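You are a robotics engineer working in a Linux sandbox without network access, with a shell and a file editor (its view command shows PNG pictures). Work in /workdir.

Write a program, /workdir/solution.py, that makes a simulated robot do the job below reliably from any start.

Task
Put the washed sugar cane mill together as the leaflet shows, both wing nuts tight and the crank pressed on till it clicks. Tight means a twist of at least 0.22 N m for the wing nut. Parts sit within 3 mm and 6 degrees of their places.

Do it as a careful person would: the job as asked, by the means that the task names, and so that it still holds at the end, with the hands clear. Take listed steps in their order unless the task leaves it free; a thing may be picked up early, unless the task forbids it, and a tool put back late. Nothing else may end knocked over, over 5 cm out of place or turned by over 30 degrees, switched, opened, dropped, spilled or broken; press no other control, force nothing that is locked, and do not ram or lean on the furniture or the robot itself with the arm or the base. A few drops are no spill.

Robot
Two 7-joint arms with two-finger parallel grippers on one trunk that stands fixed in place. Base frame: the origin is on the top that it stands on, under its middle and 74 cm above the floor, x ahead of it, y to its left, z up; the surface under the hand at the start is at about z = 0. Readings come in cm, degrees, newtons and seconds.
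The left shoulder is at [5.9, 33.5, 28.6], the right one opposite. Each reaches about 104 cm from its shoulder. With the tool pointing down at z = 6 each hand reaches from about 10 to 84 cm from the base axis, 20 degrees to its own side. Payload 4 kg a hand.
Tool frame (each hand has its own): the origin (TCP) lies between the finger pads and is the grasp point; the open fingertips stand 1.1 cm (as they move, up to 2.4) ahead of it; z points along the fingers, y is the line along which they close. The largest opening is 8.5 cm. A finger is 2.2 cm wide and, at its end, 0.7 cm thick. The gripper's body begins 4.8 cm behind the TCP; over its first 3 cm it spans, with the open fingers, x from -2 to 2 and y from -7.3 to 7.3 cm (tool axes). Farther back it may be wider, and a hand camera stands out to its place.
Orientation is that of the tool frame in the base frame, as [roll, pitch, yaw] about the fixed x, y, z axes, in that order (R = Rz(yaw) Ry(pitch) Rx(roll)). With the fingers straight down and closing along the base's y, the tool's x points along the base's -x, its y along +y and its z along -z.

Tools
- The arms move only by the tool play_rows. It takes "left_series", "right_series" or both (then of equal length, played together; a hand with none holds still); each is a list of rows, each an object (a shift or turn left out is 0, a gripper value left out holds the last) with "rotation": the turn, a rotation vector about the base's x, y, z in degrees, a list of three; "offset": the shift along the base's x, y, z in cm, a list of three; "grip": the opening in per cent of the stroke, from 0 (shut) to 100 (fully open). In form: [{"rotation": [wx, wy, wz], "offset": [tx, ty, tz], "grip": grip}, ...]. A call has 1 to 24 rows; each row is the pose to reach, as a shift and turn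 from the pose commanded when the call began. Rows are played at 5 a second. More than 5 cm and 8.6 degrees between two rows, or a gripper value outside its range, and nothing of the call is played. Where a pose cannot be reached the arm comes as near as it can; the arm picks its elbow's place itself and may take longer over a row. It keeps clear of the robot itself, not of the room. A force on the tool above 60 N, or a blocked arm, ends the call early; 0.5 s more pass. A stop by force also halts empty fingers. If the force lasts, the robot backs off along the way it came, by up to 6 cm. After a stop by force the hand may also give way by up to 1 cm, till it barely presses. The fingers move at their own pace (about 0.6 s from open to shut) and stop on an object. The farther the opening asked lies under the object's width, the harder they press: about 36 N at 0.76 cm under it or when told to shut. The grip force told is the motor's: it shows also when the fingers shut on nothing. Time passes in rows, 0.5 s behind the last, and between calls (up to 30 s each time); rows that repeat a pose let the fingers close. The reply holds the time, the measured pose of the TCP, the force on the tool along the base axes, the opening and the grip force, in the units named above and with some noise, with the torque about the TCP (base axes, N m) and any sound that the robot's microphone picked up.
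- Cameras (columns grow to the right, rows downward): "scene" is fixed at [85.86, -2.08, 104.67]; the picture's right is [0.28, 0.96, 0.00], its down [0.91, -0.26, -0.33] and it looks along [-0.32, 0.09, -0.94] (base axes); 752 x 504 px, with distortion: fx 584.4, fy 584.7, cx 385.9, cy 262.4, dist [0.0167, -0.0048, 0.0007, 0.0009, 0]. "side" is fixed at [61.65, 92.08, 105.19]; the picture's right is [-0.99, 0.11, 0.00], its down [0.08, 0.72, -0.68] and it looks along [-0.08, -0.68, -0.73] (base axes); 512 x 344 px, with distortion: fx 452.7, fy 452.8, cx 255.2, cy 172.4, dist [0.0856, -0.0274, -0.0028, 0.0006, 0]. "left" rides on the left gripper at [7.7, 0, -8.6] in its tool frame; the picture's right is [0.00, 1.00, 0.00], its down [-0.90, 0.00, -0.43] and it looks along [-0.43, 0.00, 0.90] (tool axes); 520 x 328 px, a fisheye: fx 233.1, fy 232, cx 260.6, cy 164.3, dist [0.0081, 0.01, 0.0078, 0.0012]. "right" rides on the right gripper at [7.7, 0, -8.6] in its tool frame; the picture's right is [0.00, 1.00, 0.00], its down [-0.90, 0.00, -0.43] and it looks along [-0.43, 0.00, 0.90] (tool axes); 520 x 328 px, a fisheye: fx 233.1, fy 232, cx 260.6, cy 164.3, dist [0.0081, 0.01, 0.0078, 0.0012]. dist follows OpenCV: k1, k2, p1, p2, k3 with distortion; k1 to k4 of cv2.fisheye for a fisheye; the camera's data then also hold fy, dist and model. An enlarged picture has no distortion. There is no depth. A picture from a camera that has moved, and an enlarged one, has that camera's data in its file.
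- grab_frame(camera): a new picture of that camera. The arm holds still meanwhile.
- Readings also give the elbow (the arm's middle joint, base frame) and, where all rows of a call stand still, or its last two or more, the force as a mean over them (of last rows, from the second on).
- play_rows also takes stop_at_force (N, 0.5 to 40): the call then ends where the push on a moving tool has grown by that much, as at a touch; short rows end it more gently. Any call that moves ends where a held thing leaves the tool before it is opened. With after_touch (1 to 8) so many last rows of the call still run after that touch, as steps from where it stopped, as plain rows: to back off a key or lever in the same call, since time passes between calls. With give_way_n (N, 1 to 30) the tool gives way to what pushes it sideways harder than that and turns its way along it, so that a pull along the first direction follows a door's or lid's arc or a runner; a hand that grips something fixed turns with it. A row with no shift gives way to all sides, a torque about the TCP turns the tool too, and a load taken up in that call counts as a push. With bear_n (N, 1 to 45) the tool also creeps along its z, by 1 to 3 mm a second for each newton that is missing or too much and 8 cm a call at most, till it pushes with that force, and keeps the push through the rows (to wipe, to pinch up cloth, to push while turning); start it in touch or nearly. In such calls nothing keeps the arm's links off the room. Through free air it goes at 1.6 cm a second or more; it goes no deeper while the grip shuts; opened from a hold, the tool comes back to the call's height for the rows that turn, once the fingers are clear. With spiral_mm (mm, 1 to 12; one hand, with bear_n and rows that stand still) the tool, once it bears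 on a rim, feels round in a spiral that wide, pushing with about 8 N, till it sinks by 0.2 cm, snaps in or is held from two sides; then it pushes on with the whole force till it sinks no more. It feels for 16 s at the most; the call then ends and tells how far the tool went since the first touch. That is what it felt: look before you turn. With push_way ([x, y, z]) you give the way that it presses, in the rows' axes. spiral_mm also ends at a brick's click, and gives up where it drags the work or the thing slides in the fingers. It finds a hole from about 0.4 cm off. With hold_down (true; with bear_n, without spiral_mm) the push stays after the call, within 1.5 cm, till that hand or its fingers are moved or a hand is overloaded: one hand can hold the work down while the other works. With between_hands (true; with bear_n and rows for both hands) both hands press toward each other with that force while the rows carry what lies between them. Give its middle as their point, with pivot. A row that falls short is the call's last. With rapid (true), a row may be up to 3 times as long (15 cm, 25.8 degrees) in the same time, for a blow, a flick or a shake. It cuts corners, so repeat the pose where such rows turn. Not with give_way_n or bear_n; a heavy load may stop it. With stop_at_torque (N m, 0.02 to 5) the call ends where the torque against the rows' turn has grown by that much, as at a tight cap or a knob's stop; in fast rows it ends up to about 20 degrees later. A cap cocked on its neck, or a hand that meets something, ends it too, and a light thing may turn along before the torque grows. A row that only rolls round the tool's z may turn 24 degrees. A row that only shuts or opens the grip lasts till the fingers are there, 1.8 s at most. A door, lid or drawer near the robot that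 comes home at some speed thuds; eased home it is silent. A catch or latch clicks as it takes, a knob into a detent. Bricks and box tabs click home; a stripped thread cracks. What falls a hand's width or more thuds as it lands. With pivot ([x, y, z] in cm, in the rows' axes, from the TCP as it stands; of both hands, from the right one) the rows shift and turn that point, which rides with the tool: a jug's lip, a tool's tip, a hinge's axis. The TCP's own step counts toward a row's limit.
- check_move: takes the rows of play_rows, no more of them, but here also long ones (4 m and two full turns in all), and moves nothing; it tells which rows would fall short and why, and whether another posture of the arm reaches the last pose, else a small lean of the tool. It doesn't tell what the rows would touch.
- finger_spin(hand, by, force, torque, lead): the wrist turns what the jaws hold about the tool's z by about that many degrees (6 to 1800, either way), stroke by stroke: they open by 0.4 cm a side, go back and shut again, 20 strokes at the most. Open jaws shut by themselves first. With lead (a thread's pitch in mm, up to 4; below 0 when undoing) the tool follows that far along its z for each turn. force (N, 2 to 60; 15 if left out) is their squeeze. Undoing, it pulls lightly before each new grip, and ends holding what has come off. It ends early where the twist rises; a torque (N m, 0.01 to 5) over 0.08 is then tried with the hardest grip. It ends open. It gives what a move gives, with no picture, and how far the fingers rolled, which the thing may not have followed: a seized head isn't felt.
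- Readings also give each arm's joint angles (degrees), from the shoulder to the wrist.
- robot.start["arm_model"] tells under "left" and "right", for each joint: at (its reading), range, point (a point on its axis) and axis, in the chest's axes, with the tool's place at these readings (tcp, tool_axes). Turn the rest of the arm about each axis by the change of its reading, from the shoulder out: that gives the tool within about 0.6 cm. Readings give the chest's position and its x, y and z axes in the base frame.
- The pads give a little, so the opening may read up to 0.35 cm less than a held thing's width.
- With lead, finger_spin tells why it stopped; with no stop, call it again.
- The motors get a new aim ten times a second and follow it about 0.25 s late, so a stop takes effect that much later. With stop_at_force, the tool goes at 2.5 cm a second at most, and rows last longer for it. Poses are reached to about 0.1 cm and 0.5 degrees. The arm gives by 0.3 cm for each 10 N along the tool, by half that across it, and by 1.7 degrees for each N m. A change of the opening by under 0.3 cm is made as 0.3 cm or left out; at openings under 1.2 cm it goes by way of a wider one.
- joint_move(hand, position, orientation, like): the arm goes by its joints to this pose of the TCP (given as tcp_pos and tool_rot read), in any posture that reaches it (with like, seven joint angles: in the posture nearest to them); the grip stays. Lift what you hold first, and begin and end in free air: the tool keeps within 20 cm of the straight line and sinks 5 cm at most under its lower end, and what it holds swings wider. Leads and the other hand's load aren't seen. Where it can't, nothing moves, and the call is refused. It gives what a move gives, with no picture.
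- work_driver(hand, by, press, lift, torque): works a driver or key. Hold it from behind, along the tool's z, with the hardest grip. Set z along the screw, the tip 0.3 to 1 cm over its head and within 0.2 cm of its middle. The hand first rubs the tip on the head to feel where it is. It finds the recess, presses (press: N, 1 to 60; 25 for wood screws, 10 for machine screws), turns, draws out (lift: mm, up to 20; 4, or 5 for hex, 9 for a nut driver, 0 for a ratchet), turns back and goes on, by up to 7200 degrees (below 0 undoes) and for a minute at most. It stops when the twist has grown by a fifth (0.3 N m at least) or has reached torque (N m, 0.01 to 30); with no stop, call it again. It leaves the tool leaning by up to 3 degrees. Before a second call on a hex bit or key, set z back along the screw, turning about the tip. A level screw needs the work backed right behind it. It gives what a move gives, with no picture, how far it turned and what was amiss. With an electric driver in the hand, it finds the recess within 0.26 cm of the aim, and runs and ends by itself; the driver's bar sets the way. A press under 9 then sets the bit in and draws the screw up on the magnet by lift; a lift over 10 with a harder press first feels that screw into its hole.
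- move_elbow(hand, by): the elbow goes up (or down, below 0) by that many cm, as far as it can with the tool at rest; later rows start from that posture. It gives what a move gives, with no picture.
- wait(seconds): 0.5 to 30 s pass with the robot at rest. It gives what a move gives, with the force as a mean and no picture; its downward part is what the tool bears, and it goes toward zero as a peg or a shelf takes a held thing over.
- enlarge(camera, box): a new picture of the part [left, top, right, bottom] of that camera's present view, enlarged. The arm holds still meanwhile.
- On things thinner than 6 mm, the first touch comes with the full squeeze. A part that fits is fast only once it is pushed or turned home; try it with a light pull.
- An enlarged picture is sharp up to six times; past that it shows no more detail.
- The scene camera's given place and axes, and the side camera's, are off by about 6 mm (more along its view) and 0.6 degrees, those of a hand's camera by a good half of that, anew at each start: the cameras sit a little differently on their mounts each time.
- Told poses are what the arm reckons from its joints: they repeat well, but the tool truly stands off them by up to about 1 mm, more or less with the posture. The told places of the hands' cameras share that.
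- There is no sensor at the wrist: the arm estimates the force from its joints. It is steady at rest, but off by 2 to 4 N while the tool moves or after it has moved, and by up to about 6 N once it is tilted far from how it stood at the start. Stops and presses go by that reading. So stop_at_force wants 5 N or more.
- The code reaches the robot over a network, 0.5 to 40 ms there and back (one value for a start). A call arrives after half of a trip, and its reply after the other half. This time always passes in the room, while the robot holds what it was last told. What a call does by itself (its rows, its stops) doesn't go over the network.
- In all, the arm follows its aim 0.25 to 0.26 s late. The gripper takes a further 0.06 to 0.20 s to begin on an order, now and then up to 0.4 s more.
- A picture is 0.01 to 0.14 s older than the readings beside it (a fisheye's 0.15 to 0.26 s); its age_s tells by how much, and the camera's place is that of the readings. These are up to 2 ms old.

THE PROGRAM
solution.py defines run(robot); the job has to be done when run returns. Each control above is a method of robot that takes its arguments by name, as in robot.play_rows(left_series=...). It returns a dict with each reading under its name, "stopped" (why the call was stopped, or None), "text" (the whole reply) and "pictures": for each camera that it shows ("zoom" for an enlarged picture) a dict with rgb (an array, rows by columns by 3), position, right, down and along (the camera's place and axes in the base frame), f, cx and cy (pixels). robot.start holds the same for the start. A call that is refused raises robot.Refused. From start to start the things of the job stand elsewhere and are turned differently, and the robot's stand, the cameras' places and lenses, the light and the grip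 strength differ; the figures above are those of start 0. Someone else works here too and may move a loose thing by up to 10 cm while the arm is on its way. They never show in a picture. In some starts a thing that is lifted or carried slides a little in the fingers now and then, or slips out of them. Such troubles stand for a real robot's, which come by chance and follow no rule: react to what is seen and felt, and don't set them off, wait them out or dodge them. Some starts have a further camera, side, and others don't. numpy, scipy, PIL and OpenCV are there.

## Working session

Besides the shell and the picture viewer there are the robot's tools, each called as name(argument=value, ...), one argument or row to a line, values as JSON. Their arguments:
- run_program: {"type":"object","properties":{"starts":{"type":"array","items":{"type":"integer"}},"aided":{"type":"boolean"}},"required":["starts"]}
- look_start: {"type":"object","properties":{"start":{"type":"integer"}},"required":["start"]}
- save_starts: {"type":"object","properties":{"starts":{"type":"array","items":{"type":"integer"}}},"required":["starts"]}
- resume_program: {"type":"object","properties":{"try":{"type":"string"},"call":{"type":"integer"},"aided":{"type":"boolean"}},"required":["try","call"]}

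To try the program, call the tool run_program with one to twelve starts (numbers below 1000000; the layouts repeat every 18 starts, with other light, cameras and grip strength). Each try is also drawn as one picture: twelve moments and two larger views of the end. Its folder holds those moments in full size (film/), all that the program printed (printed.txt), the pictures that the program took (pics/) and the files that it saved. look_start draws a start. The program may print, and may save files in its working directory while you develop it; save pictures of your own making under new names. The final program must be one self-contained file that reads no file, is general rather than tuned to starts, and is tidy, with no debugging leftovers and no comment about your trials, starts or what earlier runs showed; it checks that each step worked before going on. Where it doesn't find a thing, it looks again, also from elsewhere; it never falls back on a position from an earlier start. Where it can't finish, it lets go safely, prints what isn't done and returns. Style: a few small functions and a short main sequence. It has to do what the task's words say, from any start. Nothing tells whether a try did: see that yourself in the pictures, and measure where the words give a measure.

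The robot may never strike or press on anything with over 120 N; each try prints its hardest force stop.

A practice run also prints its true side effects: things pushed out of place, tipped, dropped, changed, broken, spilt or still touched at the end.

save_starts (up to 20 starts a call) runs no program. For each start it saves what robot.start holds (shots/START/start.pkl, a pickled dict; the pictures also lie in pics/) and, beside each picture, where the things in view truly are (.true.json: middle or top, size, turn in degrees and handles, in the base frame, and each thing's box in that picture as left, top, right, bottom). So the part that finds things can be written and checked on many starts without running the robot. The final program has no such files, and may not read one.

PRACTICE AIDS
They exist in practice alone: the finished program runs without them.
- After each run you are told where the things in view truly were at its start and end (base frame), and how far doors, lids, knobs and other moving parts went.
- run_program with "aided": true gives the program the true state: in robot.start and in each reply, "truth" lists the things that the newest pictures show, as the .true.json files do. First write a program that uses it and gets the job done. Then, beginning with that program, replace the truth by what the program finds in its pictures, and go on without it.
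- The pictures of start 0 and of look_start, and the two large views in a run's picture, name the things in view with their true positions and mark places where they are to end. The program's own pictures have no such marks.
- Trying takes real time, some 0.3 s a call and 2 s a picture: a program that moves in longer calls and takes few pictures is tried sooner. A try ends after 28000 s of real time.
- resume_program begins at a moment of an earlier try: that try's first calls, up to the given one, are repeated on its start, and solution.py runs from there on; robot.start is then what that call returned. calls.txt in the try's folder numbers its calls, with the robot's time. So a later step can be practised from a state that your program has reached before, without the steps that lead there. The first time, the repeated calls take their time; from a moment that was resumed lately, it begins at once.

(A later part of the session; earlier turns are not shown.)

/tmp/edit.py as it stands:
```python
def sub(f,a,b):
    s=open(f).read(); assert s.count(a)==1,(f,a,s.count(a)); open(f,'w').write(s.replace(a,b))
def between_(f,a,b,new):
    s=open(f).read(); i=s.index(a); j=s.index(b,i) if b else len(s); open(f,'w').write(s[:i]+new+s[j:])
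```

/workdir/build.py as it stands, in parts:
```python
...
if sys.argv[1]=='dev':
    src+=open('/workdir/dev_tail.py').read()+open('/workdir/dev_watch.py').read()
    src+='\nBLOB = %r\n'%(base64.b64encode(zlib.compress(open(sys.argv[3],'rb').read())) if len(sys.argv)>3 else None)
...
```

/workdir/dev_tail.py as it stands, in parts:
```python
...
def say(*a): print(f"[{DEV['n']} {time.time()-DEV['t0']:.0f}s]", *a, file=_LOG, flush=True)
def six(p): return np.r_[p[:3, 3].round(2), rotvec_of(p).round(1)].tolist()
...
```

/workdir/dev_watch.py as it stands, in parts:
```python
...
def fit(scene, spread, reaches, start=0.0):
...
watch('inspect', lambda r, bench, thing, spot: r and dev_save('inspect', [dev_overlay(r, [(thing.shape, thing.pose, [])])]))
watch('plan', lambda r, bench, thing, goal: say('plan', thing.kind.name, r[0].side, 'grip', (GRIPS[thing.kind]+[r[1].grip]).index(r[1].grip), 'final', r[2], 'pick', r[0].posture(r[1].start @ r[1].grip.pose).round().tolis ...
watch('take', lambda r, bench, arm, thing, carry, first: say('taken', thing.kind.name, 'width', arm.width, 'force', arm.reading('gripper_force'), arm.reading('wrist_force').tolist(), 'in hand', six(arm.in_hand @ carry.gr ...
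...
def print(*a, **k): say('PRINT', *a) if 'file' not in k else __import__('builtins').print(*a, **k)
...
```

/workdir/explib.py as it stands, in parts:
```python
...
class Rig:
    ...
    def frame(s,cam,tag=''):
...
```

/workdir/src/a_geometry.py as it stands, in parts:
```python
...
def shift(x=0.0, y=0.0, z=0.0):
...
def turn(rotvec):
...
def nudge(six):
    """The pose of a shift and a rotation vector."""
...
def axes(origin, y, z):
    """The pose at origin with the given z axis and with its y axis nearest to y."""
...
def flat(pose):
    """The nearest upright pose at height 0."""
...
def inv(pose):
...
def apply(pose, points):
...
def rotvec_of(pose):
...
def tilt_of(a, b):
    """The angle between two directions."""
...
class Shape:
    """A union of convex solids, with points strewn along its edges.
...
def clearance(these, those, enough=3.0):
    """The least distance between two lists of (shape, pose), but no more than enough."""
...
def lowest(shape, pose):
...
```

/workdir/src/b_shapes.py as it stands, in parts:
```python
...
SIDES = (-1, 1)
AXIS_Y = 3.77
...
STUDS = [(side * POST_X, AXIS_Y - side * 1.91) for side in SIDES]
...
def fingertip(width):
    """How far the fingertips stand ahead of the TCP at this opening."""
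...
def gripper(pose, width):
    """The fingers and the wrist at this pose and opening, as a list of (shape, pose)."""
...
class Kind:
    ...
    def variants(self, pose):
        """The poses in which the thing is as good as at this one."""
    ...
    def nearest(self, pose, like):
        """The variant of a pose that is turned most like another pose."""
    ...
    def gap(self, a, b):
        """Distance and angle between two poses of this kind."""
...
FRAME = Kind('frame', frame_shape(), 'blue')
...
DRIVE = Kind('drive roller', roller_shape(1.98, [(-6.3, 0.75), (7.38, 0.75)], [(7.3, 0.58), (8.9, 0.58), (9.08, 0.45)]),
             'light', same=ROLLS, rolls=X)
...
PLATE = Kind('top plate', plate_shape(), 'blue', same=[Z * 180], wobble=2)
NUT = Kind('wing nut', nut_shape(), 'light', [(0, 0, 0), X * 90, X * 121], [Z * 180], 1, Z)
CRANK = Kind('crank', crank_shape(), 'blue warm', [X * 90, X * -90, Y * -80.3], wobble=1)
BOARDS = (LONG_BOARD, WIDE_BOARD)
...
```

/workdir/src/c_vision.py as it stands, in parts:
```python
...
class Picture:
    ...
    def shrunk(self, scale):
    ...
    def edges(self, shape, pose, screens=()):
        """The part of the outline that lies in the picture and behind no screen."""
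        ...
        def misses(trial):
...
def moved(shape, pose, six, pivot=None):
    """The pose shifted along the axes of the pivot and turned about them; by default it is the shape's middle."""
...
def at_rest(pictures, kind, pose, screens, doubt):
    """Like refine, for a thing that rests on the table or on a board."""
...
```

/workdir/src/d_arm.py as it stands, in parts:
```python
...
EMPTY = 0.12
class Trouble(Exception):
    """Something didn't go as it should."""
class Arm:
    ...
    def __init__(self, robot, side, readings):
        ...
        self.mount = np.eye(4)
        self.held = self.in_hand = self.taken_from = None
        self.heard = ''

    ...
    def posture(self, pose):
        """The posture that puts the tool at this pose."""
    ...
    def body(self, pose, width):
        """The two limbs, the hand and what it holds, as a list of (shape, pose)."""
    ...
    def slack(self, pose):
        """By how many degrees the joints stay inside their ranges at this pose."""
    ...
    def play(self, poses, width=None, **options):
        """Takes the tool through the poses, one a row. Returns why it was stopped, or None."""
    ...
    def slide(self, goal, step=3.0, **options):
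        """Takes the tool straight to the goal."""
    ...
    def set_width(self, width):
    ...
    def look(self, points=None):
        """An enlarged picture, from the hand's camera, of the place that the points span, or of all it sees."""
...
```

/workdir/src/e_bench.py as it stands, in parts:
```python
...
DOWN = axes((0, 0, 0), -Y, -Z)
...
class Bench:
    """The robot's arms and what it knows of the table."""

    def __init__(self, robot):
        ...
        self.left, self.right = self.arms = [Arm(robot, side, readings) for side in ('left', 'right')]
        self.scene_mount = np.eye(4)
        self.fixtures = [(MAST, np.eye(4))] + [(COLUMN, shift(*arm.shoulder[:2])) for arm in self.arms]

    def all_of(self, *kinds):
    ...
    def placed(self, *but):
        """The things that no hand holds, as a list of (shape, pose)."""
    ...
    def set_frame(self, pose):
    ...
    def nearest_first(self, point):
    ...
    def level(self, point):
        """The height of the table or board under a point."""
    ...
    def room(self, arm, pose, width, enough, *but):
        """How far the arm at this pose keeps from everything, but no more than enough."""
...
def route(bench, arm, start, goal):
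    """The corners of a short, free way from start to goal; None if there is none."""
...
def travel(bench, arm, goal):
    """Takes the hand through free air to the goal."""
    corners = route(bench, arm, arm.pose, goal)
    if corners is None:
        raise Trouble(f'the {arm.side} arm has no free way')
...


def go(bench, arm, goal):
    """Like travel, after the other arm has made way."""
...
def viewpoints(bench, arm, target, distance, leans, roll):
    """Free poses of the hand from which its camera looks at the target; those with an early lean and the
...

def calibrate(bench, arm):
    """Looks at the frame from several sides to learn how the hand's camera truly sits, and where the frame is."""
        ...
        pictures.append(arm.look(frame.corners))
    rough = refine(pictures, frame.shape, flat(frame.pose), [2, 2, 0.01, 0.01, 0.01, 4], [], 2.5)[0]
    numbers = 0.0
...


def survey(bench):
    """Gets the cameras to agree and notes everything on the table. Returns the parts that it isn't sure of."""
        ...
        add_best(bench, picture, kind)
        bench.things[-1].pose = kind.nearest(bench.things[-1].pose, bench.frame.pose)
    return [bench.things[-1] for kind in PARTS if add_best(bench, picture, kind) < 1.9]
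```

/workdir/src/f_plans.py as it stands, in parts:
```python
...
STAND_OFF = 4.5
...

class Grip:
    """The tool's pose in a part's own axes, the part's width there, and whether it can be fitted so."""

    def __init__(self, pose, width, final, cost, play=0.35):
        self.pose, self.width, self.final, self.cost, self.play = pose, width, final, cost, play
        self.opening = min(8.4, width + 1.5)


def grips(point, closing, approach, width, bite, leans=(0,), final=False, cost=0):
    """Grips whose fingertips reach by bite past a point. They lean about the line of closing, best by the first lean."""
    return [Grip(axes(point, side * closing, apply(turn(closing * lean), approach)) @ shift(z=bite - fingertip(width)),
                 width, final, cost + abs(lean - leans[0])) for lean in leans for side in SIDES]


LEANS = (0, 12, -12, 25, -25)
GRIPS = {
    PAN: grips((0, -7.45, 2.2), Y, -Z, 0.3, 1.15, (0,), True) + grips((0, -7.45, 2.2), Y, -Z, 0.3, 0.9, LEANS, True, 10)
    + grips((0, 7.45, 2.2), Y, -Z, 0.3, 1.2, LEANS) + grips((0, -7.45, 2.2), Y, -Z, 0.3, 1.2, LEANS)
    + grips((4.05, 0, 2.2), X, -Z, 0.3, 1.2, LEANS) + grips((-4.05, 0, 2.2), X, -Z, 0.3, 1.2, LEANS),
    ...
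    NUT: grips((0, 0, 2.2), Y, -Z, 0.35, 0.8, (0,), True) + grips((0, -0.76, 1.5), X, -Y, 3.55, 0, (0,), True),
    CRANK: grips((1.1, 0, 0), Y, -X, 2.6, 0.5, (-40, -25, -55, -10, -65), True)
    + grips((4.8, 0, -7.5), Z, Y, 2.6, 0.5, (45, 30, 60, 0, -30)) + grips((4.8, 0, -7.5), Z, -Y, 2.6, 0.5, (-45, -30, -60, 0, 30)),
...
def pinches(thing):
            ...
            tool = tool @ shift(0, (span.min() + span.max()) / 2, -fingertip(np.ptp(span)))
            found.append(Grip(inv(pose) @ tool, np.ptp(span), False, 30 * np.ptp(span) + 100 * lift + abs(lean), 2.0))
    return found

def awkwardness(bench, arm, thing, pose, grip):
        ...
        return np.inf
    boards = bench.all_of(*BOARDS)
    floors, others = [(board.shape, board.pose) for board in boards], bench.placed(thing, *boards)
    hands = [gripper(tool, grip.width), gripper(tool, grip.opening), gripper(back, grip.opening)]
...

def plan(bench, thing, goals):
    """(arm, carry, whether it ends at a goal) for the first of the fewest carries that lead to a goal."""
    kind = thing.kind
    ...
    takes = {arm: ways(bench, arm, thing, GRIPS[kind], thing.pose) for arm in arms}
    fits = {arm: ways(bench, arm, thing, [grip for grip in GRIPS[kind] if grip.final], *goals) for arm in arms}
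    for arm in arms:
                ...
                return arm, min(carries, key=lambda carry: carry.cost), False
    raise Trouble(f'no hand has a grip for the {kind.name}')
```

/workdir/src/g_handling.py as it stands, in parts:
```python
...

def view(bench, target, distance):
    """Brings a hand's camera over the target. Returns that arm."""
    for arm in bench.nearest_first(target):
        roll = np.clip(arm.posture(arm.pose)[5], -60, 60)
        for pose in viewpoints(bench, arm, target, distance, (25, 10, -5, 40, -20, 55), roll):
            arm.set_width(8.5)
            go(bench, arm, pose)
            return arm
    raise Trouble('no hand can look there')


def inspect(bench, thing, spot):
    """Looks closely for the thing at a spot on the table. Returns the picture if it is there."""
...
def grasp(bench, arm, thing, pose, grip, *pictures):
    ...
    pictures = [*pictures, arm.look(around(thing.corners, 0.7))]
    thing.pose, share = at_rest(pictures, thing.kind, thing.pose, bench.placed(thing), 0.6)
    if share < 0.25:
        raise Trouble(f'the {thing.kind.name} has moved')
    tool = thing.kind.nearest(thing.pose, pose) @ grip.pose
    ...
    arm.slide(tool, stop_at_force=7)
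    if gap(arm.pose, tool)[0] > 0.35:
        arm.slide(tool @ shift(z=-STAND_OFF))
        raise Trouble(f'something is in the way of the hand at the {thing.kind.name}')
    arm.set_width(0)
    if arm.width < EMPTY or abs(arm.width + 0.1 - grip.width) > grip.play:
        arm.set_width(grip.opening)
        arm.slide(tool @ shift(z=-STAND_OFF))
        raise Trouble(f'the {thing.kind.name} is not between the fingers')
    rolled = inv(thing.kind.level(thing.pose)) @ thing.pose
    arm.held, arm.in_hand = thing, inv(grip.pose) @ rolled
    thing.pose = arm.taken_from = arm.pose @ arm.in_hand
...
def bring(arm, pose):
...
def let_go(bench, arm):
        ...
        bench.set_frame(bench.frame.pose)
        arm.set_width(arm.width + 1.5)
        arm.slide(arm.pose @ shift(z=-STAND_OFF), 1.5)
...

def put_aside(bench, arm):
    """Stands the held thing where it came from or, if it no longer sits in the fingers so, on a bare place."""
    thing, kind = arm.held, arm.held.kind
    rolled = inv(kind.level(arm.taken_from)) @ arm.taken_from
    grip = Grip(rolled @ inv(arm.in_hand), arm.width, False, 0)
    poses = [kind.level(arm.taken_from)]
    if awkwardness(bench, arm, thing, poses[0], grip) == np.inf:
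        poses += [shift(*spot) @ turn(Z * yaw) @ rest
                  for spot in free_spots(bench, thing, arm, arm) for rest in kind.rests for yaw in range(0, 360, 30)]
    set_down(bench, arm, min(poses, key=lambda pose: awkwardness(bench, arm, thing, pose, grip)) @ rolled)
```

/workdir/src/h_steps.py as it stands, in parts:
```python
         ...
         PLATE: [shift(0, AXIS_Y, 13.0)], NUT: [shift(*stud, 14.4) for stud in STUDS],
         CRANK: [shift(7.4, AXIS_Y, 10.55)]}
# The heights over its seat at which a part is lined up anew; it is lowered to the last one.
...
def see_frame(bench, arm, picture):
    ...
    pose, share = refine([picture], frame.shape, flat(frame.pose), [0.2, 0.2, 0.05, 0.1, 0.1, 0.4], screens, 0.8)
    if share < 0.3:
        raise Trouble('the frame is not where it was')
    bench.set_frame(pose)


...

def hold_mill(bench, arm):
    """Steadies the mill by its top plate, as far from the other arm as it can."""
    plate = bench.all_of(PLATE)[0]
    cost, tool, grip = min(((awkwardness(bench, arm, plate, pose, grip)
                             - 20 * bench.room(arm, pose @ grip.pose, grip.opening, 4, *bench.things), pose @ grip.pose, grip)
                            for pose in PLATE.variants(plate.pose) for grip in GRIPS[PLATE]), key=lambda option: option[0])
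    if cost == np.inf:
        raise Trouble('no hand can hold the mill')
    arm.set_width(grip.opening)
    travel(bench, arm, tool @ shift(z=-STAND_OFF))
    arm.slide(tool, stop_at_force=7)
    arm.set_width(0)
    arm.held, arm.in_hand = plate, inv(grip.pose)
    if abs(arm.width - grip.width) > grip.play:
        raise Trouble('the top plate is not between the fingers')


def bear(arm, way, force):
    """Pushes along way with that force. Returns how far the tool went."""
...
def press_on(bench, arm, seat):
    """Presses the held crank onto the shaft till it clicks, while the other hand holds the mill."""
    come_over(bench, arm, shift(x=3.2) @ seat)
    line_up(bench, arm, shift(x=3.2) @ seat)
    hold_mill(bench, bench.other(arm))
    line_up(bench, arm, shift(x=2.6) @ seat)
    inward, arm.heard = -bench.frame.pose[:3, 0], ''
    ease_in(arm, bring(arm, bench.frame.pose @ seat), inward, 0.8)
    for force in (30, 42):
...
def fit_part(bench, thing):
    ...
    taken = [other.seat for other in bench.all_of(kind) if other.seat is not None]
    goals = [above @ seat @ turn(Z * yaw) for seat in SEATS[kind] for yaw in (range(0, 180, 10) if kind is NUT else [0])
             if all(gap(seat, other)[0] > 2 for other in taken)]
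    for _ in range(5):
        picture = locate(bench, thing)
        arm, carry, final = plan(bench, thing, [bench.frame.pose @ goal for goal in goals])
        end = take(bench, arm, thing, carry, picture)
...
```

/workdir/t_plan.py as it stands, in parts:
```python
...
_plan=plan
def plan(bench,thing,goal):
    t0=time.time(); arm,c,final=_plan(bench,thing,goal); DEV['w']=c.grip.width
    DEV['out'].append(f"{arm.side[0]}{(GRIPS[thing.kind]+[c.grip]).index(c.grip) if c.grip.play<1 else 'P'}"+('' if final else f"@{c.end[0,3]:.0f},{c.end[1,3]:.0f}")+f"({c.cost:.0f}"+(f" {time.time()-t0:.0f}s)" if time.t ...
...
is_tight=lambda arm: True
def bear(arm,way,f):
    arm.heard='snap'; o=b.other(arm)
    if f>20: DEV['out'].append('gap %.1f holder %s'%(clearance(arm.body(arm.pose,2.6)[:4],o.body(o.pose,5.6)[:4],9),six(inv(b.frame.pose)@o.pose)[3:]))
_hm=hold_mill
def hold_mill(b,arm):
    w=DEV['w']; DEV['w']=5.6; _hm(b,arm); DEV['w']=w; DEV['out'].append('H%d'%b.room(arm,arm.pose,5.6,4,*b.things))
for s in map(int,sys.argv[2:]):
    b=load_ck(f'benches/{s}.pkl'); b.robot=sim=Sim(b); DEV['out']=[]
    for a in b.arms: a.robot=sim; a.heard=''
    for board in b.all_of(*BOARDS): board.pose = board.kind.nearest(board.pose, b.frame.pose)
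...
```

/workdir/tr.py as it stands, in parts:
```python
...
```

View /tmp/a.png

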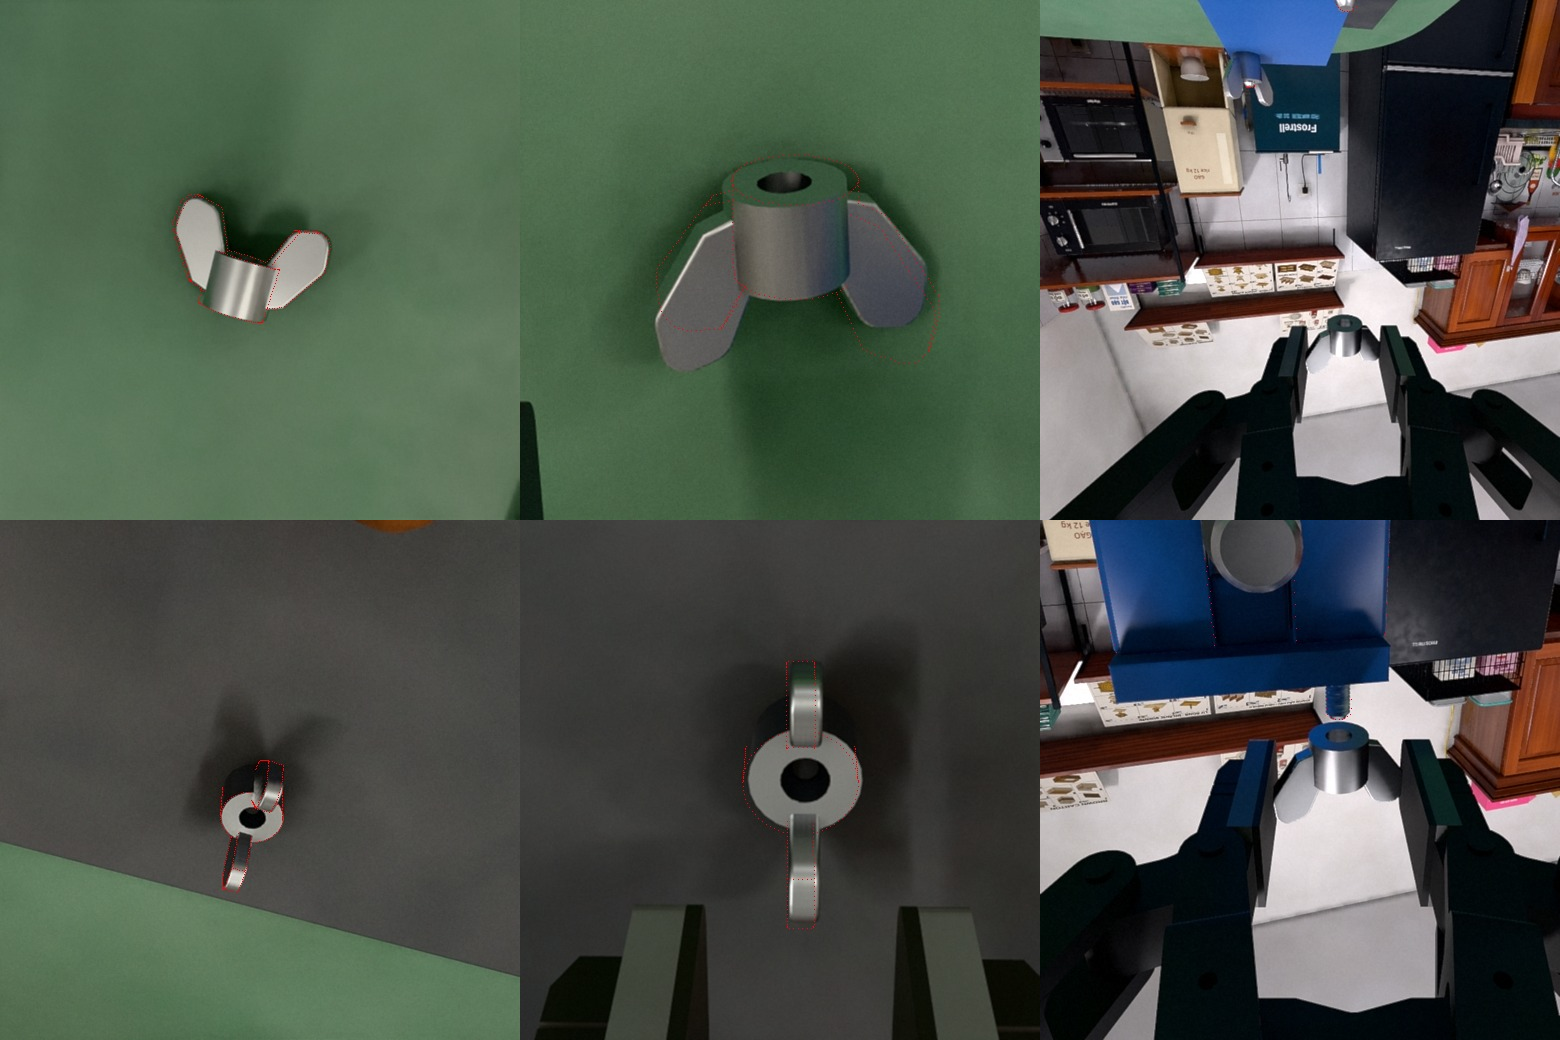

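```bash
cd /workdir && cat > /tmp/e1.py <<'E'
exec(open('/tmp/edit.py').read())
e,f,g,h,i=(f'/workdir/src/{n}.py' for n in ('e_bench','f_plans','g_handling','h_steps','i_main'))
# calibration
between_(e,"    rough = refine(pictures, frame.shape, flat(frame.pose)","def survey",'''
    def settle(rough):
        numbers = 0.0
        for scale in (0.05, 0.1, 0.2, 0.4, 1.0):
            small = [picture.shrunk(scale) for picture in pictures]
            numbers, shares = fit(lambda n: [(p, p.told @ nudge(n[6:]), frame.shape, moved(frame.shape, rough, n[:6]), [])
                                             for p in small],
                                  [2, 2, 0.01, 0.01, 0.01, 2, 0.4, 0.4, 0.6, 0.4, 0.4, 0.4], (5, 4, 3, 2), numbers)
        return min(shares), moved(frame.shape, rough, numbers[:6]), nudge(numbers[6:])

    share, pose, mount = max((settle(shift(*1.5 * way) @ flat(frame.pose)) for way in (0 * X, X, -X, Y, -Y)),
                             key=lambda result: result[0])
    if share < 0.45:
        raise Trouble('the frame is not where it seemed to be')
    arm.mount = mount
    bench.set_frame(pose)


''')
between_(g,"def view(bench","def inspect","")
sub(e,"def calibrate(bench, arm):",'''def view(bench, target, distance):
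    """Brings a hand's camera over the target. Returns that arm."""
    for arm in bench.nearest_first(target):
        roll = np.clip(arm.posture(arm.pose)[5], -60, 60)
        for pose in viewpoints(bench, arm, target, distance, (25, 10, -5, 40, -20, 55), roll):
            arm.set_width(8.5)
            go(bench, arm, pose)
            return arm
    raise Trouble('no hand can look there')


def calibrate(bench, arm):''')
sub(e,'''        bench.things[-1].pose = kind.nearest(bench.things[-1].pose, bench.frame.pose)
''','''        board = bench.things[-1]
        close = view(bench, board.middle, 32).look()
        board.pose = kind.nearest(at_rest([close], kind, board.pose, bench.placed(board), 1.2)[0], bench.frame.pose)
''')
sub(e,'''        self.scene_mount = np.eye(4)
''','''        self.scene_mount, self.misses = np.eye(4), []
''')
sub(e,'''    """The robot's arms and what it knows of the table."""''','''    """The robot's arms and what it knows of the table. Misses are the tool's poses at which a grip has failed."""''')
sub(e,"    corners = route(bench, arm, arm.pose, goal)\n","    corners = route(bench, arm, arm.pose, goal) if arm.slack(goal) > 0 else None\n")
# plans
sub(f,"min(8.4, width + 1.5)","min(8.4, width + 1.2)")
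sub(f,"grips((1.1, 0, 0), Y, -X, 2.6, 0.5, (-40, -25, -55, -10, -65), True)","grips((1.61, 0, -2.7), X, -Y, 0.82, 0.8, (0,), True) + grips((1.61, 0, -2.7), X, Y, 0.82, 0.8, (0,), True)")
sub(f,'''    boards = bench.all_of(*BOARDS)
''','''    if any(np.all(np.array(gap(tool @ turn(Z * flip), miss)) < (0.5, 8)) for miss in bench.misses for flip in (0, 180)):
        return np.inf
    boards = bench.all_of(*BOARDS)
''')
sub(f,'''def plan(bench, thing, goals):
    """(arm, carry, whether it ends at a goal) for the first of the fewest carries that lead to a goal."""''','''def plan(bench, thing, goals, fitters):
    """(arm, carry, whether it ends at a goal) for the first of the fewest carries by which a fitter gets to a goal."""''')
sub(f,'''    fits = {arm: ways(bench, arm, thing, [grip for grip in GRIPS[kind] if grip.final], *goals) for arm in arms}''','''    fits = {arm: ways(bench, arm, thing, [grip for grip in GRIPS[kind] if grip.final and arm in fitters], *goals)
            for arm in arms}''')
sub(f,'''    raise Trouble(f'no hand has a grip''','''    bench.misses.clear()
    raise Trouble(f'no hand has a grip''')
# handling
sub(g,'''    thing.pose, share = at_rest(pictures, thing.kind, thing.pose, bench.placed(thing), 0.6)
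    if share < 0.25:
''','''    level, screens = thing.kind.level(thing.pose), bench.placed(thing)
    rough = max((at_rest(pictures, thing.kind, start, screens, 0.6) for start in (thing.pose, level @ inv(thing.pose) @ level)),
                key=lambda result: result[1])[0]
    thing.pose, share = at_rest(pictures[-1:], thing.kind, rough, screens, 0.15)
    if share < 0.35:
''')
sub(g,'''    if gap(arm.pose, tool)[0] > 0.35:
        arm.slide(tool @ shift(z=-STAND_OFF))
        raise Trouble(f'something is in the way of the hand at the {thing.kind.name}')
    arm.set_width(0)
    if arm.width < EMPTY or abs(arm.width + 0.1 - grip.width) > grip.play:
        arm.set_width(grip.opening)
        arm.slide(tool @ shift(z=-STAND_OFF))
        raise Trouble(f'the {thing.kind.name} is not between the fingers')
''','''    arrived = gap(arm.pose, tool)[0] < 0.35
    if arrived:
        arm.set_width(0)
    if not arrived or arm.width < EMPTY or abs(arm.width + 0.1 - grip.width) > grip.play:
        bench.misses.append(tool)
        arm.set_width(grip.opening)
        arm.slide(tool @ shift(z=-STAND_OFF))
        raise Trouble(f'the {thing.kind.name} is not between the fingers' if arrived else 'something is in the way')
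''')
between_(g,"def put_aside","",'''def put_aside(bench, arm):
    """Stands the held thing where it came from or, if it no longer sits in the fingers so, on a bare place."""
    thing, kind = arm.held, arm.held.kind
    rolled = inv(kind.level(arm.taken_from)) @ arm.taken_from
    grip = Grip(rolled @ inv(arm.in_hand), arm.width, False, 0)
    hanging = DOWN @ inv(grip.pose)
    hanging = shift(z=-min(lowest(thing.shape, hanging), lowest(*gripper(DOWN, arm.width)[0]))) @ hanging
    places = [shift(*spot) @ turn(Z * yaw) for spot in free_spots(bench, thing, arm, arm) for yaw in range(0, 360, 30)]
    for poses in ([kind.level(arm.taken_from)], [place @ rest for place in places for rest in kind.rests],
                  [place @ hanging for place in places]):
        costs = [awkwardness(bench, arm, thing, pose, grip) for pose in poses]
        if min(costs, default=np.inf) < np.inf:
            return set_down(bench, arm, poses[np.argmin(costs)] @ rolled)
    raise Trouble(f'there is no place for the {kind.name}')
''')
# steps
sub(h,"CRANK: [shift(7.4, AXIS_Y, 10.55)]}","CRANK: [shift(7.17, AXIS_Y, 10.55)]}\n# The turns at its seat among which a part may be put in.\nTURNS = {NUT: [Z * angle for angle in range(0, 180, 10)], CRANK: [X * angle for angle in range(-105, 106, 15)]}")
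sub(h,'''    if share < 0.3:
        raise Trouble('the frame is not where it was')
    bench.set_frame(pose)
''','''    if share > 0.3:
        bench.set_frame(pose)
    elif len(picture.edges(frame.shape, frame.pose, screens)[0]) > 100:
        raise Trouble('the frame is not where it was')
''')
sub(h,"come_over(bench, arm, shift(x=3.2) @ seat)\n    line_up(bench, arm, shift(x=3.2) @ seat)","come_over(bench, arm, shift(x=3.4) @ seat)\n    line_up(bench, arm, shift(x=3.4) @ seat)")
sub(h,"shift(x=2.6) @ seat","shift(x=2.7) @ seat")
sub(h,"bring(arm, bench.frame.pose @ seat), inward, 0.8)","bring(arm, bench.frame.pose @ shift(x=0.25) @ seat), inward, 0.8)")
sub(h,'''    goals = [above @ seat @ turn(Z * yaw) for seat in SEATS[kind] for yaw in (range(0, 180, 10) if kind is NUT else [0])
             if all(gap(seat, other)[0] > 2 for other in taken)]
''','''    goals = [above @ seat @ turn(rotvec) for seat in SEATS[kind] for rotvec in TURNS.get(kind, [0 * Z])
             if all(gap(seat, other)[0] > 2 for other in taken)]
    fitters = [arm for arm in bench.arms if kind is not CRANK or arm.outward * bench.frame.pose[1, 0] >= 0]
''')
sub(h,"[bench.frame.pose @ goal for goal in goals])","[bench.frame.pose @ goal for goal in goals], fitters)")
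sub('/workdir/t_plan.py',"def plan(bench,thing,goal):\n    t0=time.time(); arm,c,final=_plan(bench,thing,goal)","def plan(bench,thing,goal,fitters):\n    t0=time.time(); arm,c,final=_plan(bench,thing,goal,fitters)")
sub('/workdir/t_plan.py',"DEV['out']=[]\n","DEV['out']=[]; b.misses=[]\n")
sub('/workdir/t_plan.py',"arm.body(arm.pose,2.6)[:4],o.body(o.pose,5.6)[:4],9),six(inv(b.frame.pose)@o.pose)[3:]))","arm.body(arm.pose,0.8)[:4],o.body(o.pose,5.6)[:4],9),(round(rotvec_of(inv(b.frame.pose)@arm.pose@arm.in_hand)[0]),'cam',(inv(arm.in_hand)[2,0]).round(),'room',round(clearance(gripper(arm.pose,2.3),b.placed(),3),1))))")
sub('/workdir/dev_watch.py',"lambda r, bench, thing, goal: say('plan'","lambda r, bench, thing, goal, fitters: say('plan'")
E
python3 /tmp/e1.py && (timeout 570 python3 t_plan.py CRANK 0 1 2 3 4 5 6 7 8 > /tmp/p1.txt 2>&1 & timeout 570 python3 t_plan.py CRANK 9 10 11 12 13 14 15 16 17 > /tmp/p2.txt 2>&1; wait); cat /tmp/p1.txt /tmp/p2.txt | sed 's/np.float64//g'
```

```text
0 yaw 117 | crank l1(104) H-1 gap 1.8 holder (45, 'cam', (-1.0), 'room', (0.5)) rows 90 slack (6, 'left', [-24.0, 32.0, 127.0, -0.0, 20.0, 109.0])
1 yaw 69 | crank !!! no hand has a grip for the crank @[60. 22.  2.] rows 15 slack (25, 'left', [61.0, 2.0, 91.0, -0.0, 87.0, 1.0])
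2 yaw 128 | crank l1(105) H-1 gap 1.8 holder (45, 'cam', (-1.0), 'room', (0.5)) rows 90 slack (5, 'left', [-19.0, 32.0, 128.0, -0.0, 19.0, 117.0])
3 yaw 164 | crank r16@49,11(299 4s) l5@41,13(177) l2(89) H-1 gap 1.8 holder (-45, 'cam', (-1.0), 'room', (0.5)) rows 309 slack (12, 'left', [-2.0, 18.0, 128.0, -47.0, 29.0, 99.0])
4 yaw 102 | crank l0(96) H-1 gap 1.8 holder (45, 'cam', (1.0), 'room', (0.5)) rows 87 slack (11, 'left', [-65.0, 39.0, 121.0, 82.0, 44.0, -152.0])
5 yaw 99 | crank !!! no hand has a grip for the crank @[62. 31.  2.] rows 14 slack (25, 'left', [61.0, 2.0, 91.0, -0.0, 87.0, 1.0])
6 yaw 127 | crank l1(103) H-1 gap 1.8 holder (45, 'cam', (-1.0), 'room', (0.5)) rows 89 slack (6, 'left', [-27.0, 33.0, 126.0, -1.0, 20.0, 114.0])
7 yaw 73 | crank !!! no hand has a grip for the crank @[60. 22.  2.] rows 15 slack (25, 'left', [61.0, 2.0, 91.0, -0.0, 87.0, 1.0])
8 yaw 97 | crank l15@49,40(251 4s) l4@49,38(170) l2(88) H-1 gap 1.8 holder (-45, 'cam', (-1.0), 'room', (0.5)) rows 221 slack (3, 'left', [-8.0, 50.0, 65.0, -11.0, 109.0, -14.0])
9 yaw 140 | crank l1(104) H-1 gap 1.8 holder (45, 'cam', (-1.0), 'room', (0.5)) rows 96 slack (4, 'left', [-16.0, 31.0, 130.0, 0.0, 18.0, 102.0])
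10 yaw 126 | crank l1(103) H-1 gap 1.8 holder (45, 'cam', (-1.0), 'room', (0.5)) rows 89 slack (6, 'left', [-16.0, 4.0, 134.0, -9.0, 34.0, 36.0])
11 yaw 125 | crank l1(102) H-1 gap 1.8 holder (45, 'cam', (-1.0), 'room', (0.5)) rows 91 slack (7, 'left', [-20.0, 4.0, 133.0, 1.0, 33.0, -6.0])
12 yaw 153 | crank l1(104) H-1 gap 1.8 holder (45, 'cam', (-1.0), 'room', (0.5)) rows 94 slack (5, 'left', [-21.0, 31.0, 130.0, -2.0, 19.0, 115.0])
13 yaw 110 | crank l1(104) H-1 gap 1.8 holder (45, 'cam', (-1.0), 'room', (0.5)) rows 91 slack (7, 'left', [-22.0, 5.0, 133.0, 2.0, 32.0, -9.0])
14 yaw 112 | crank l0(105) H-1 gap 1.8 holder (45, 'cam', (1.0), 'room', (0.5)) rows 92 slack (1, 'left', [-75.0, 37.0, 129.0, 70.0, 48.0, -162.0])
15 yaw 152 | crank l1(102) H-1 gap 1.8 holder (45, 'cam', (-1.0), 'room', (0.5)) rows 100 slack (7, 'left', [-27.0, 4.0, 133.0, 8.0, 34.0, -34.0])
16 yaw 109 | crank l0(106) H-1 gap 1.8 holder (45, 'cam', (1.0), 'room', (0.5)) rows 91 slack (0, 'left', [-62.0, 36.0, 131.0, 86.0, 44.0, -163.0])
17 yaw 126 | crank l1(104) H-1 gap 1.8 holder (45, 'cam', (-1.0), 'room', (0.5)) rows 93 slack (6, 'left', [-18.0, 32.0, 127.0, -1.0, 20.0, 110.0])
```

```bash
cd /workdir && cat > /tmp/t4.py <<'E'
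exec(open('/workdir/offline.py').read())
placed=[(FRAME.shape,np.eye(4)),(PLATE.shape,SEATS[PLATE][0]),(DRIVE.shape,SEATS[DRIVE][0])]+[(NUT.shape,shift(*STUDS[1],13.8)@turn(Z*a)) for a in (0,45,90,135)]
for d,bite,lean in ((2.7,0.8,0),(2.7,0.4,0),(3.2,0.8,0),(3.2,0.5,0),(3.7,0.8,0),(2.7,0.8,15),(2.7,0.8,30),(2.7,0.5,30),(3.1,0.8,-15)):
    g=grips((1.61,0,-d),X,-Y,0.82,bite,(lean,),True)[0]
    row=[]
    for psi in (30,45,60,75,90,105,120):
        tool=SEATS[CRANK][0]@turn(X*psi)@g.pose
        row.append(f"{clearance(gripper(tool,2.0),placed,3):.2f}/{tilt_of(tool[:3,2],-Z):.0f}")
    hub=Shape([],[CRANK.shape.solids[0]])
    print(d,bite,lean,row,'hub',round(clearance(gripper(g.pose,0.8),[(hub,np.eye(4))]),2))
E
python3 /tmp/t4.py
```

```text
2.7 0.8 0 ['0.38/60', '0.38/45', '-0.07/30', '-0.53/15', '-0.18/0', '-0.12/15', '-0.58/30'] hub 0.29
2.7 0.4 0 ['0.38/60', '0.38/45', '-0.07/30', '-0.39/15', '-0.12/0', '-0.12/15', '-0.57/30'] hub 0.29
3.2 0.8 0 ['0.38/60', '0.38/45', '0.05/30', '-0.16/15', '-0.18/0', '-0.12/15', '-0.56/30'] hub 0.79
3.2 0.5 0 ['0.38/60', '0.38/45', '0.06/30', '-0.12/15', '-0.12/0', '-0.12/15', '-0.55/30'] hub 0.79
3.7 0.8 0 ['0.38/60', '0.38/45', '0.38/30', '-0.07/15', '-0.18/0', '-0.12/15', '-0.14/30'] hub 1.29
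2.7 0.8 15 ['-0.08/45', '-0.36/30', '-0.60/15', '-0.58/0', '-0.47/15', '-0.56/30', '-0.58/45'] hub 0.2
2.7 0.8 30 ['-0.72/30', '-0.68/15', '-0.59/0', '-0.43/15', '-0.56/30', '-0.56/45', '-0.59/60'] hub -0.07
2.7 0.5 30 ['-0.71/30', '-0.59/15', '-0.52/0', '-0.60/15', '-0.58/30', '-0.59/45', '-0.60/60'] hub -0.07
3.1 0.8 -15 ['0.38/75', '0.38/60', '0.38/45', '0.12/30', '-0.01/15', '-0.12/0', '-0.12/15'] hub 0.58
```

```bash
cd /workdir && cat > /tmp/e2.py <<'E'
exec(open('/tmp/edit.py').read())
d,e,f,g,h,i=(f'/workdir/src/{n}.py' for n in ('d_arm','e_bench','f_plans','g_handling','h_steps','i_main'))
between_(f,"class Grip:","LEANS = ",'''class Grip:
    """The tool's pose in a part's own axes, the part's width there, and whether it can be fitted so.

    The open fingers are wider than the part by spare; shut, they may miss its width by play.
    """

    def __init__(self, pose, width, final=False, cost=0, spare=1.2, play=0.35):
        self.pose, self.width, self.final, self.cost, self.play = pose, width, final, cost, play
        self.opening = min(8.4, width + spare)


def grips(point, closing, approach, width, bite, leans=(0,), final=False, cost=0, spare=1.2):
    """Grips whose fingertips reach by bite past a point. They lean about the line of closing, best by the first lean."""
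    return [Grip(axes(point, side * closing, apply(turn(closing * lean), approach)) @ shift(z=bite - fingertip(width)),
                 width, final, cost + abs(lean - leans[0]), spare) for lean in leans for side in SIDES]


''')
sub(f,"grips((1.61, 0, -2.7), X, -Y, 0.82, 0.8, (0,), True) + grips((1.61, 0, -2.7), X, Y, 0.82, 0.8, (0,), True)",
"grips((1.61, 0, -2.8), X, -Y, 0.82, 0.65, (-15, -30), True, 0, 0.6)\n    + grips((1.61, 0, -2.8), X, Y, 0.82, 0.65, (0, 15), True)")
sub(f,"100 * lift + abs(lean), 2.0))","100 * lift + abs(lean), 1.5, 2.0))")
sub(h,"CRANK: [X * angle for angle in range(-105, 106, 15)]","CRANK: [X * angle for angle in (105, 120, -45, -30, -60)]")
sub(d,"self.held = self.in_hand = self.taken_from = None","self.held = self.grip = self.in_hand = self.taken_from = None")
sub(g,"arm.held, arm.in_hand = thing, inv(grip.pose) @ rolled","arm.held, arm.grip, arm.in_hand = thing, grip, inv(grip.pose) @ rolled")
sub(g,"arm.set_width(arm.width + 1.5)","arm.set_width(max(arm.grip.opening, arm.width + 0.6))")
sub(g,"Grip(rolled @ inv(arm.in_hand), arm.width, False, 0)","Grip(rolled @ inv(arm.in_hand), arm.width)")
between_(h,"def hold_mill","def bear",'''def hold_mill(bench, arm):
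    """Steadies the mill by its top plate, as far from the other arm as it can."""
    plate = bench.all_of(PLATE)[0]
    cost, tool, grip = min(((awkwardness(bench, arm, plate, pose, grip)
                             - 20 * bench.room(arm, pose @ grip.pose, grip.opening, 4, *bench.things), pose @ grip.pose, grip)
                            for pose in PLATE.variants(plate.pose) for grip in GRIPS[PLATE]), key=lambda option: option[0])
    if cost == np.inf:
        raise Trouble('no hand can hold the mill')
    arm.set_width(grip.opening)
    travel(bench, arm, tool @ shift(z=-STAND_OFF))
    arm.slide(tool, stop_at_force=7)
    arm.set_width(0)
    arm.held, arm.grip, arm.in_hand = plate, grip, inv(grip.pose)
    if abs(arm.width - grip.width) > grip.play:
        raise Trouble('the top plate is not between the fingers')


''')
sub('/workdir/t_plan.py',"gripper(arm.pose,2.3)","gripper(arm.pose,1.4)")
E
python3 /tmp/e2.py && (timeout 570 python3 t_plan.py CRANK 0 1 2 3 4 5 6 7 8 > /tmp/p1.txt 2>&1 & timeout 570 python3 t_plan.py CRANK 9 10 11 12 13 14 15 16 17 > /tmp/p2.txt 2>&1; wait); cat /tmp/p1.txt /tmp/p2.txt | sed 's/np.float64//g'
```

```text
0 yaw 117 | crank l1(132) H0 gap 1.4 holder (105, 'cam', (-1.0), 'room', (0.9)) rows 85 slack (7, 'left', [-38.0, 33.0, 130.0, 47.0, 21.0, 50.0])
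1 yaw 69 | crank l0(119) H0 gap 1.4 holder (105, 'cam', (1.0), 'room', (0.9)) rows 82 slack (9, 'left', [-15.0, 44.0, 99.0, 5.0, 23.0, -14.0])
2 yaw 128 | crank l1(135) H0 gap 1.4 holder (105, 'cam', (-1.0), 'room', (0.9)) rows 84 slack (4, 'left', [-34.0, 32.0, 133.0, 56.0, 18.0, 47.0])
3 yaw 164 | crank l1(130) H0 gap -0.4 holder (105, 'cam', (-1.0), 'room', (0.9)) rows 86 slack (5, 'left', [-35.0, 32.0, 135.0, 48.0, 21.0, 39.0])
4 yaw 102 | crank l0(122) H0 gap 1.4 holder (105, 'cam', (1.0), 'room', (0.9)) rows 83 slack (8, 'left', [-16.0, 43.0, 100.0, 8.0, 22.0, -22.0])
5 yaw 99 | crank l0(118) H0 gap 1.4 holder (105, 'cam', (1.0), 'room', (0.9)) rows 84 slack (10, 'left', [-6.0, 45.0, 97.0, 4.0, 24.0, -12.0])
6 yaw 127 | crank l1(132) H0 gap 1.4 holder (105, 'cam', (-1.0), 'room', (0.9)) rows 83 slack (6, 'left', [-41.0, 33.0, 131.0, 48.0, 20.0, 52.0])
7 yaw 73 | crank l0(120) H0 gap 1.4 holder (105, 'cam', (1.0), 'room', (0.9)) rows 82 slack (10, 'left', [-17.0, 45.0, 98.0, 10.0, 24.0, -29.0])
8 yaw 97 | crank l19@48,41(195) l1(120) H0 gap 1.4 holder (105, 'cam', (-1.0), 'room', (0.9)) rows 182 slack (8, 'left', [23.0, 16.0, 128.0, -45.0, 22.0, 78.0])
9 yaw 140 | crank l1(129) H0 gap 1.4 holder (105, 'cam', (-1.0), 'room', (0.9)) rows 83 slack (8, 'left', [-31.0, 33.0, 132.0, 45.0, 22.0, 44.0])
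10 yaw 126 | crank l1(131) H0 gap 1.4 holder (105, 'cam', (-1.0), 'room', (0.9)) rows 83 slack (6, 'left', [-16.0, 4.0, 134.0, -9.0, 34.0, 36.0])
11 yaw 125 | crank l1(136) H0 gap 1.4 holder (105, 'cam', (-1.0), 'room', (0.9)) rows 84 slack (3, 'left', [-32.0, 33.0, 131.0, 54.0, 17.0, 56.0])
12 yaw 153 | crank l1(132) H0 gap 1.4 holder (105, 'cam', (-1.0), 'room', (0.9)) rows 86 slack (4, 'left', [-37.0, 32.0, 134.0, 53.0, 18.0, 47.0])
13 yaw 110 | crank l1(135) H0 gap 1.4 holder (105, 'cam', (-1.0), 'room', (0.9)) rows 88 slack (5, 'left', [-34.0, 33.0, 129.0, 50.0, 19.0, 60.0])
14 yaw 112 | crank l0(126) H0 gap 1.4 holder (105, 'cam', (1.0), 'room', (0.9)) rows 82 slack (5, 'left', [-11.0, 41.0, 106.0, 10.0, 19.0, -24.0])
15 yaw 152 | crank l1(132) H0 gap 1.4 holder (105, 'cam', (-1.0), 'room', (0.9)) rows 87 slack (5, 'left', [-35.0, 33.0, 131.0, 51.0, 19.0, 53.0])
16 yaw 109 | crank l0(125) H0 gap 1.4 holder (105, 'cam', (1.0), 'room', (0.9)) rows 82 slack (4, 'left', [-2.0, 41.0, 106.0, -5.0, 18.0, 8.0])
17 yaw 126 | crank l1(131) H0 gap 1.4 holder (105, 'cam', (-1.0), 'room', (0.9)) rows 85 slack (7, 'left', [-33.0, 33.0, 130.0, 45.0, 21.0, 51.0])
```

```bash
cd /workdir && cat > /tmp/e3.py <<'E'
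exec(open('/tmp/edit.py').read())
d,e,f,g,h,i=(f'/workdir/src/{n}.py' for n in ('d_arm','e_bench','f_plans','g_handling','h_steps','i_main'))
sub(f,"grips((1.61, 0, -2.8), X, -Y, 0.82, 0.65, (-15, -30), True, 0, 0.6)","grips((1.61, 0, -2.8), X, -Y, 0.82, 0.5, (0, -15), True, 0, 0.6)")
sub(h,"(105, 120, -45, -30, -60)","(90, 105, -45, -30, -60)")
sub(h,'''    plate = bench.all_of(PLATE)[0]
    cost, tool, grip = min(((awkwardness(bench, arm, plate, pose, grip)
                             - 20 * bench.room(arm, pose @ grip.pose, grip.opening, 4, *bench.things), pose @ grip.pose, grip)
                            for pose in PLATE.variants(plate.pose) for grip in GRIPS[PLATE]), key=lambda option: option[0])
''','''    plate = bench.all_of(PLATE)[0]
    options = [(pose, grip) for pose in PLATE.variants(plate.pose) for x in (0, 1, 2)
               for grip in grips((x, 0, 0.4), Y, -Z, 5.6, 0.8, (0, 12, 24, 34, 44))]
    costs = [awkwardness(bench, arm, plate, pose, grip) - 40 * bench.room(arm, pose @ grip.pose, grip.opening, 3, *bench.things)
             for pose, grip in options]
    (pose, grip), cost = options[np.argmin(costs)], min(costs)
    tool = pose @ grip.pose
''')
sub('/workdir/t_plan.py',"DEV['out'].append('H%d'%b.room(arm,arm.pose,5.6,4,*b.things))","DEV['out'].append('H%.1f lean %.0f r%.1f'%(b.room(arm,arm.pose,5.6,4,*b.things),tilt_of(arm.pose[:3,2],-Z),b.room(arm,arm.pose,6.8,4)))")
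E
python3 /tmp/e3.py && (timeout 570 python3 t_plan.py CRANK 0 1 2 3 4 5 6 7 8 > /tmp/p1.txt 2>&1 & timeout 570 python3 t_plan.py CRANK 9 10 11 12 13 14 15 16 17 > /tmp/p2.txt 2>&1; wait); cat /tmp/p1.txt /tmp/p2.txt | sed 's/np.float64//g'
```

```text
0 yaw 117 | crank l0(119) H-1.2 lean 24 r-1.2 gap 3.8 holder (90, 'cam', (1.0), 'room', (0.9)) rows 77 slack (7, 'left', [-24.0, 32.0, 127.0, -0.0, 21.0, -71.0])
1 yaw 69 | crank l0(95) H-1.2 lean 24 r-1.2 gap 3.8 holder (90, 'cam', (1.0), 'room', (0.9)) rows 80 slack (14, 'right', [27.0, 27.0, 111.0, 35.0, 28.0, 108.0])
2 yaw 128 | crank l0(121) H-1.2 lean 24 r-1.2 gap 3.8 holder (90, 'cam', (1.0), 'room', (0.9)) rows 78 slack (5, 'left', [-19.0, 31.0, 128.0, -0.0, 19.0, -64.0])
3 yaw 164 | crank l3(160) H-0.9 lean 24 r-0.9 gap 2.3 holder (105, 'cam', (-1.0), 'room', (0.9)) rows 86 slack (5, 'left', [-36.0, 32.0, 135.0, 48.0, 21.0, 39.0])
4 yaw 102 | crank l0(97) H-1.2 lean 24 r-1.2 gap 3.8 holder (90, 'cam', (1.0), 'room', (0.9)) rows 81 slack (25, 'left', [61.0, 2.0, 91.0, -0.0, 87.0, 1.0])
5 yaw 99 | crank l0(96) H-1.2 lean 24 r-1.2 gap 3.8 holder (90, 'cam', (1.0), 'room', (0.9)) rows 84 slack (25, 'left', [61.0, 2.0, 91.0, -0.0, 87.0, 1.0])
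6 yaw 127 | crank l0(120) H-1.2 lean 24 r-1.2 gap 3.8 holder (90, 'cam', (1.0), 'room', (0.9)) rows 77 slack (7, 'left', [-27.0, 32.0, 126.0, -1.0, 21.0, -67.0])
7 yaw 73 | crank l0(96) H-1.2 lean 24 r-1.2 gap 3.8 holder (90, 'cam', (1.0), 'room', (0.9)) rows 80 slack (18, 'right', [23.0, 28.0, 110.0, 36.0, 32.0, 101.0])
8 yaw 97 | crank l0(98) H-1.2 lean 24 r-1.2 gap 3.8 holder (90, 'cam', (1.0), 'room', (0.9)) rows 82 slack (20, 'left', [-20.0, 21.0, 120.0, 0.0, 39.0, -27.0])
9 yaw 140 | crank l0(124) H-1.2 lean 24 r-1.2 gap 3.8 holder (90, 'cam', (1.0), 'room', (0.9)) rows 82 slack (4, 'left', [-16.0, 31.0, 130.0, 0.0, 18.0, -78.0])
10 yaw 126 | crank l0(119) H-1.2 lean 24 r-1.2 gap 3.8 holder (90, 'cam', (1.0), 'room', (0.9)) rows 79 slack (6, 'left', [-16.0, 4.0, 134.0, -9.0, 34.0, 36.0])
11 yaw 125 | crank l0(118) H-1.2 lean 24 r-1.2 gap 3.8 holder (90, 'cam', (1.0), 'room', (0.9)) rows 75 slack (7, 'left', [-20.0, 4.0, 133.0, 1.0, 33.0, -6.0])
12 yaw 153 | crank l0(122) H-1.2 lean 24 r-1.2 gap 3.8 holder (90, 'cam', (1.0), 'room', (0.9)) rows 83 slack (5, 'left', [-22.0, 31.0, 130.0, -2.0, 19.0, -65.0])
13 yaw 110 | crank l0(115) H-1.2 lean 24 r-1.2 gap 3.8 holder (90, 'cam', (1.0), 'room', (0.9)) rows 75 slack (7, 'left', [-22.0, 5.0, 133.0, 2.0, 32.0, -9.0])
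14 yaw 112 | crank l0(97) H-1.2 lean 24 r-1.2 gap 3.8 holder (90, 'cam', (1.0), 'room', (0.9)) rows 82 slack (24, 'left', [-39.0, 23.0, 116.0, 0.0, 41.0, -61.0])
15 yaw 152 | crank l0(120) H-1.2 lean 24 r-1.2 gap 3.8 holder (90, 'cam', (1.0), 'room', (0.9)) rows 80 slack (7, 'left', [-27.0, 4.0, 133.0, 8.0, 34.0, -34.0])
16 yaw 109 | crank l0(97) H-1.2 lean 24 r-1.2 gap 3.8 holder (90, 'cam', (1.0), 'room', (0.9)) rows 82 slack (25, 'left', [61.0, 2.0, 91.0, -0.0, 87.0, 1.0])
17 yaw 126 | crank l0(120) H-1.2 lean 24 r-1.2 gap 3.8 holder (90, 'cam', (1.0), 'room', (0.9)) rows 80 slack (7, 'left', [-18.0, 32.0, 127.0, -1.0, 21.0, -70.0])
```

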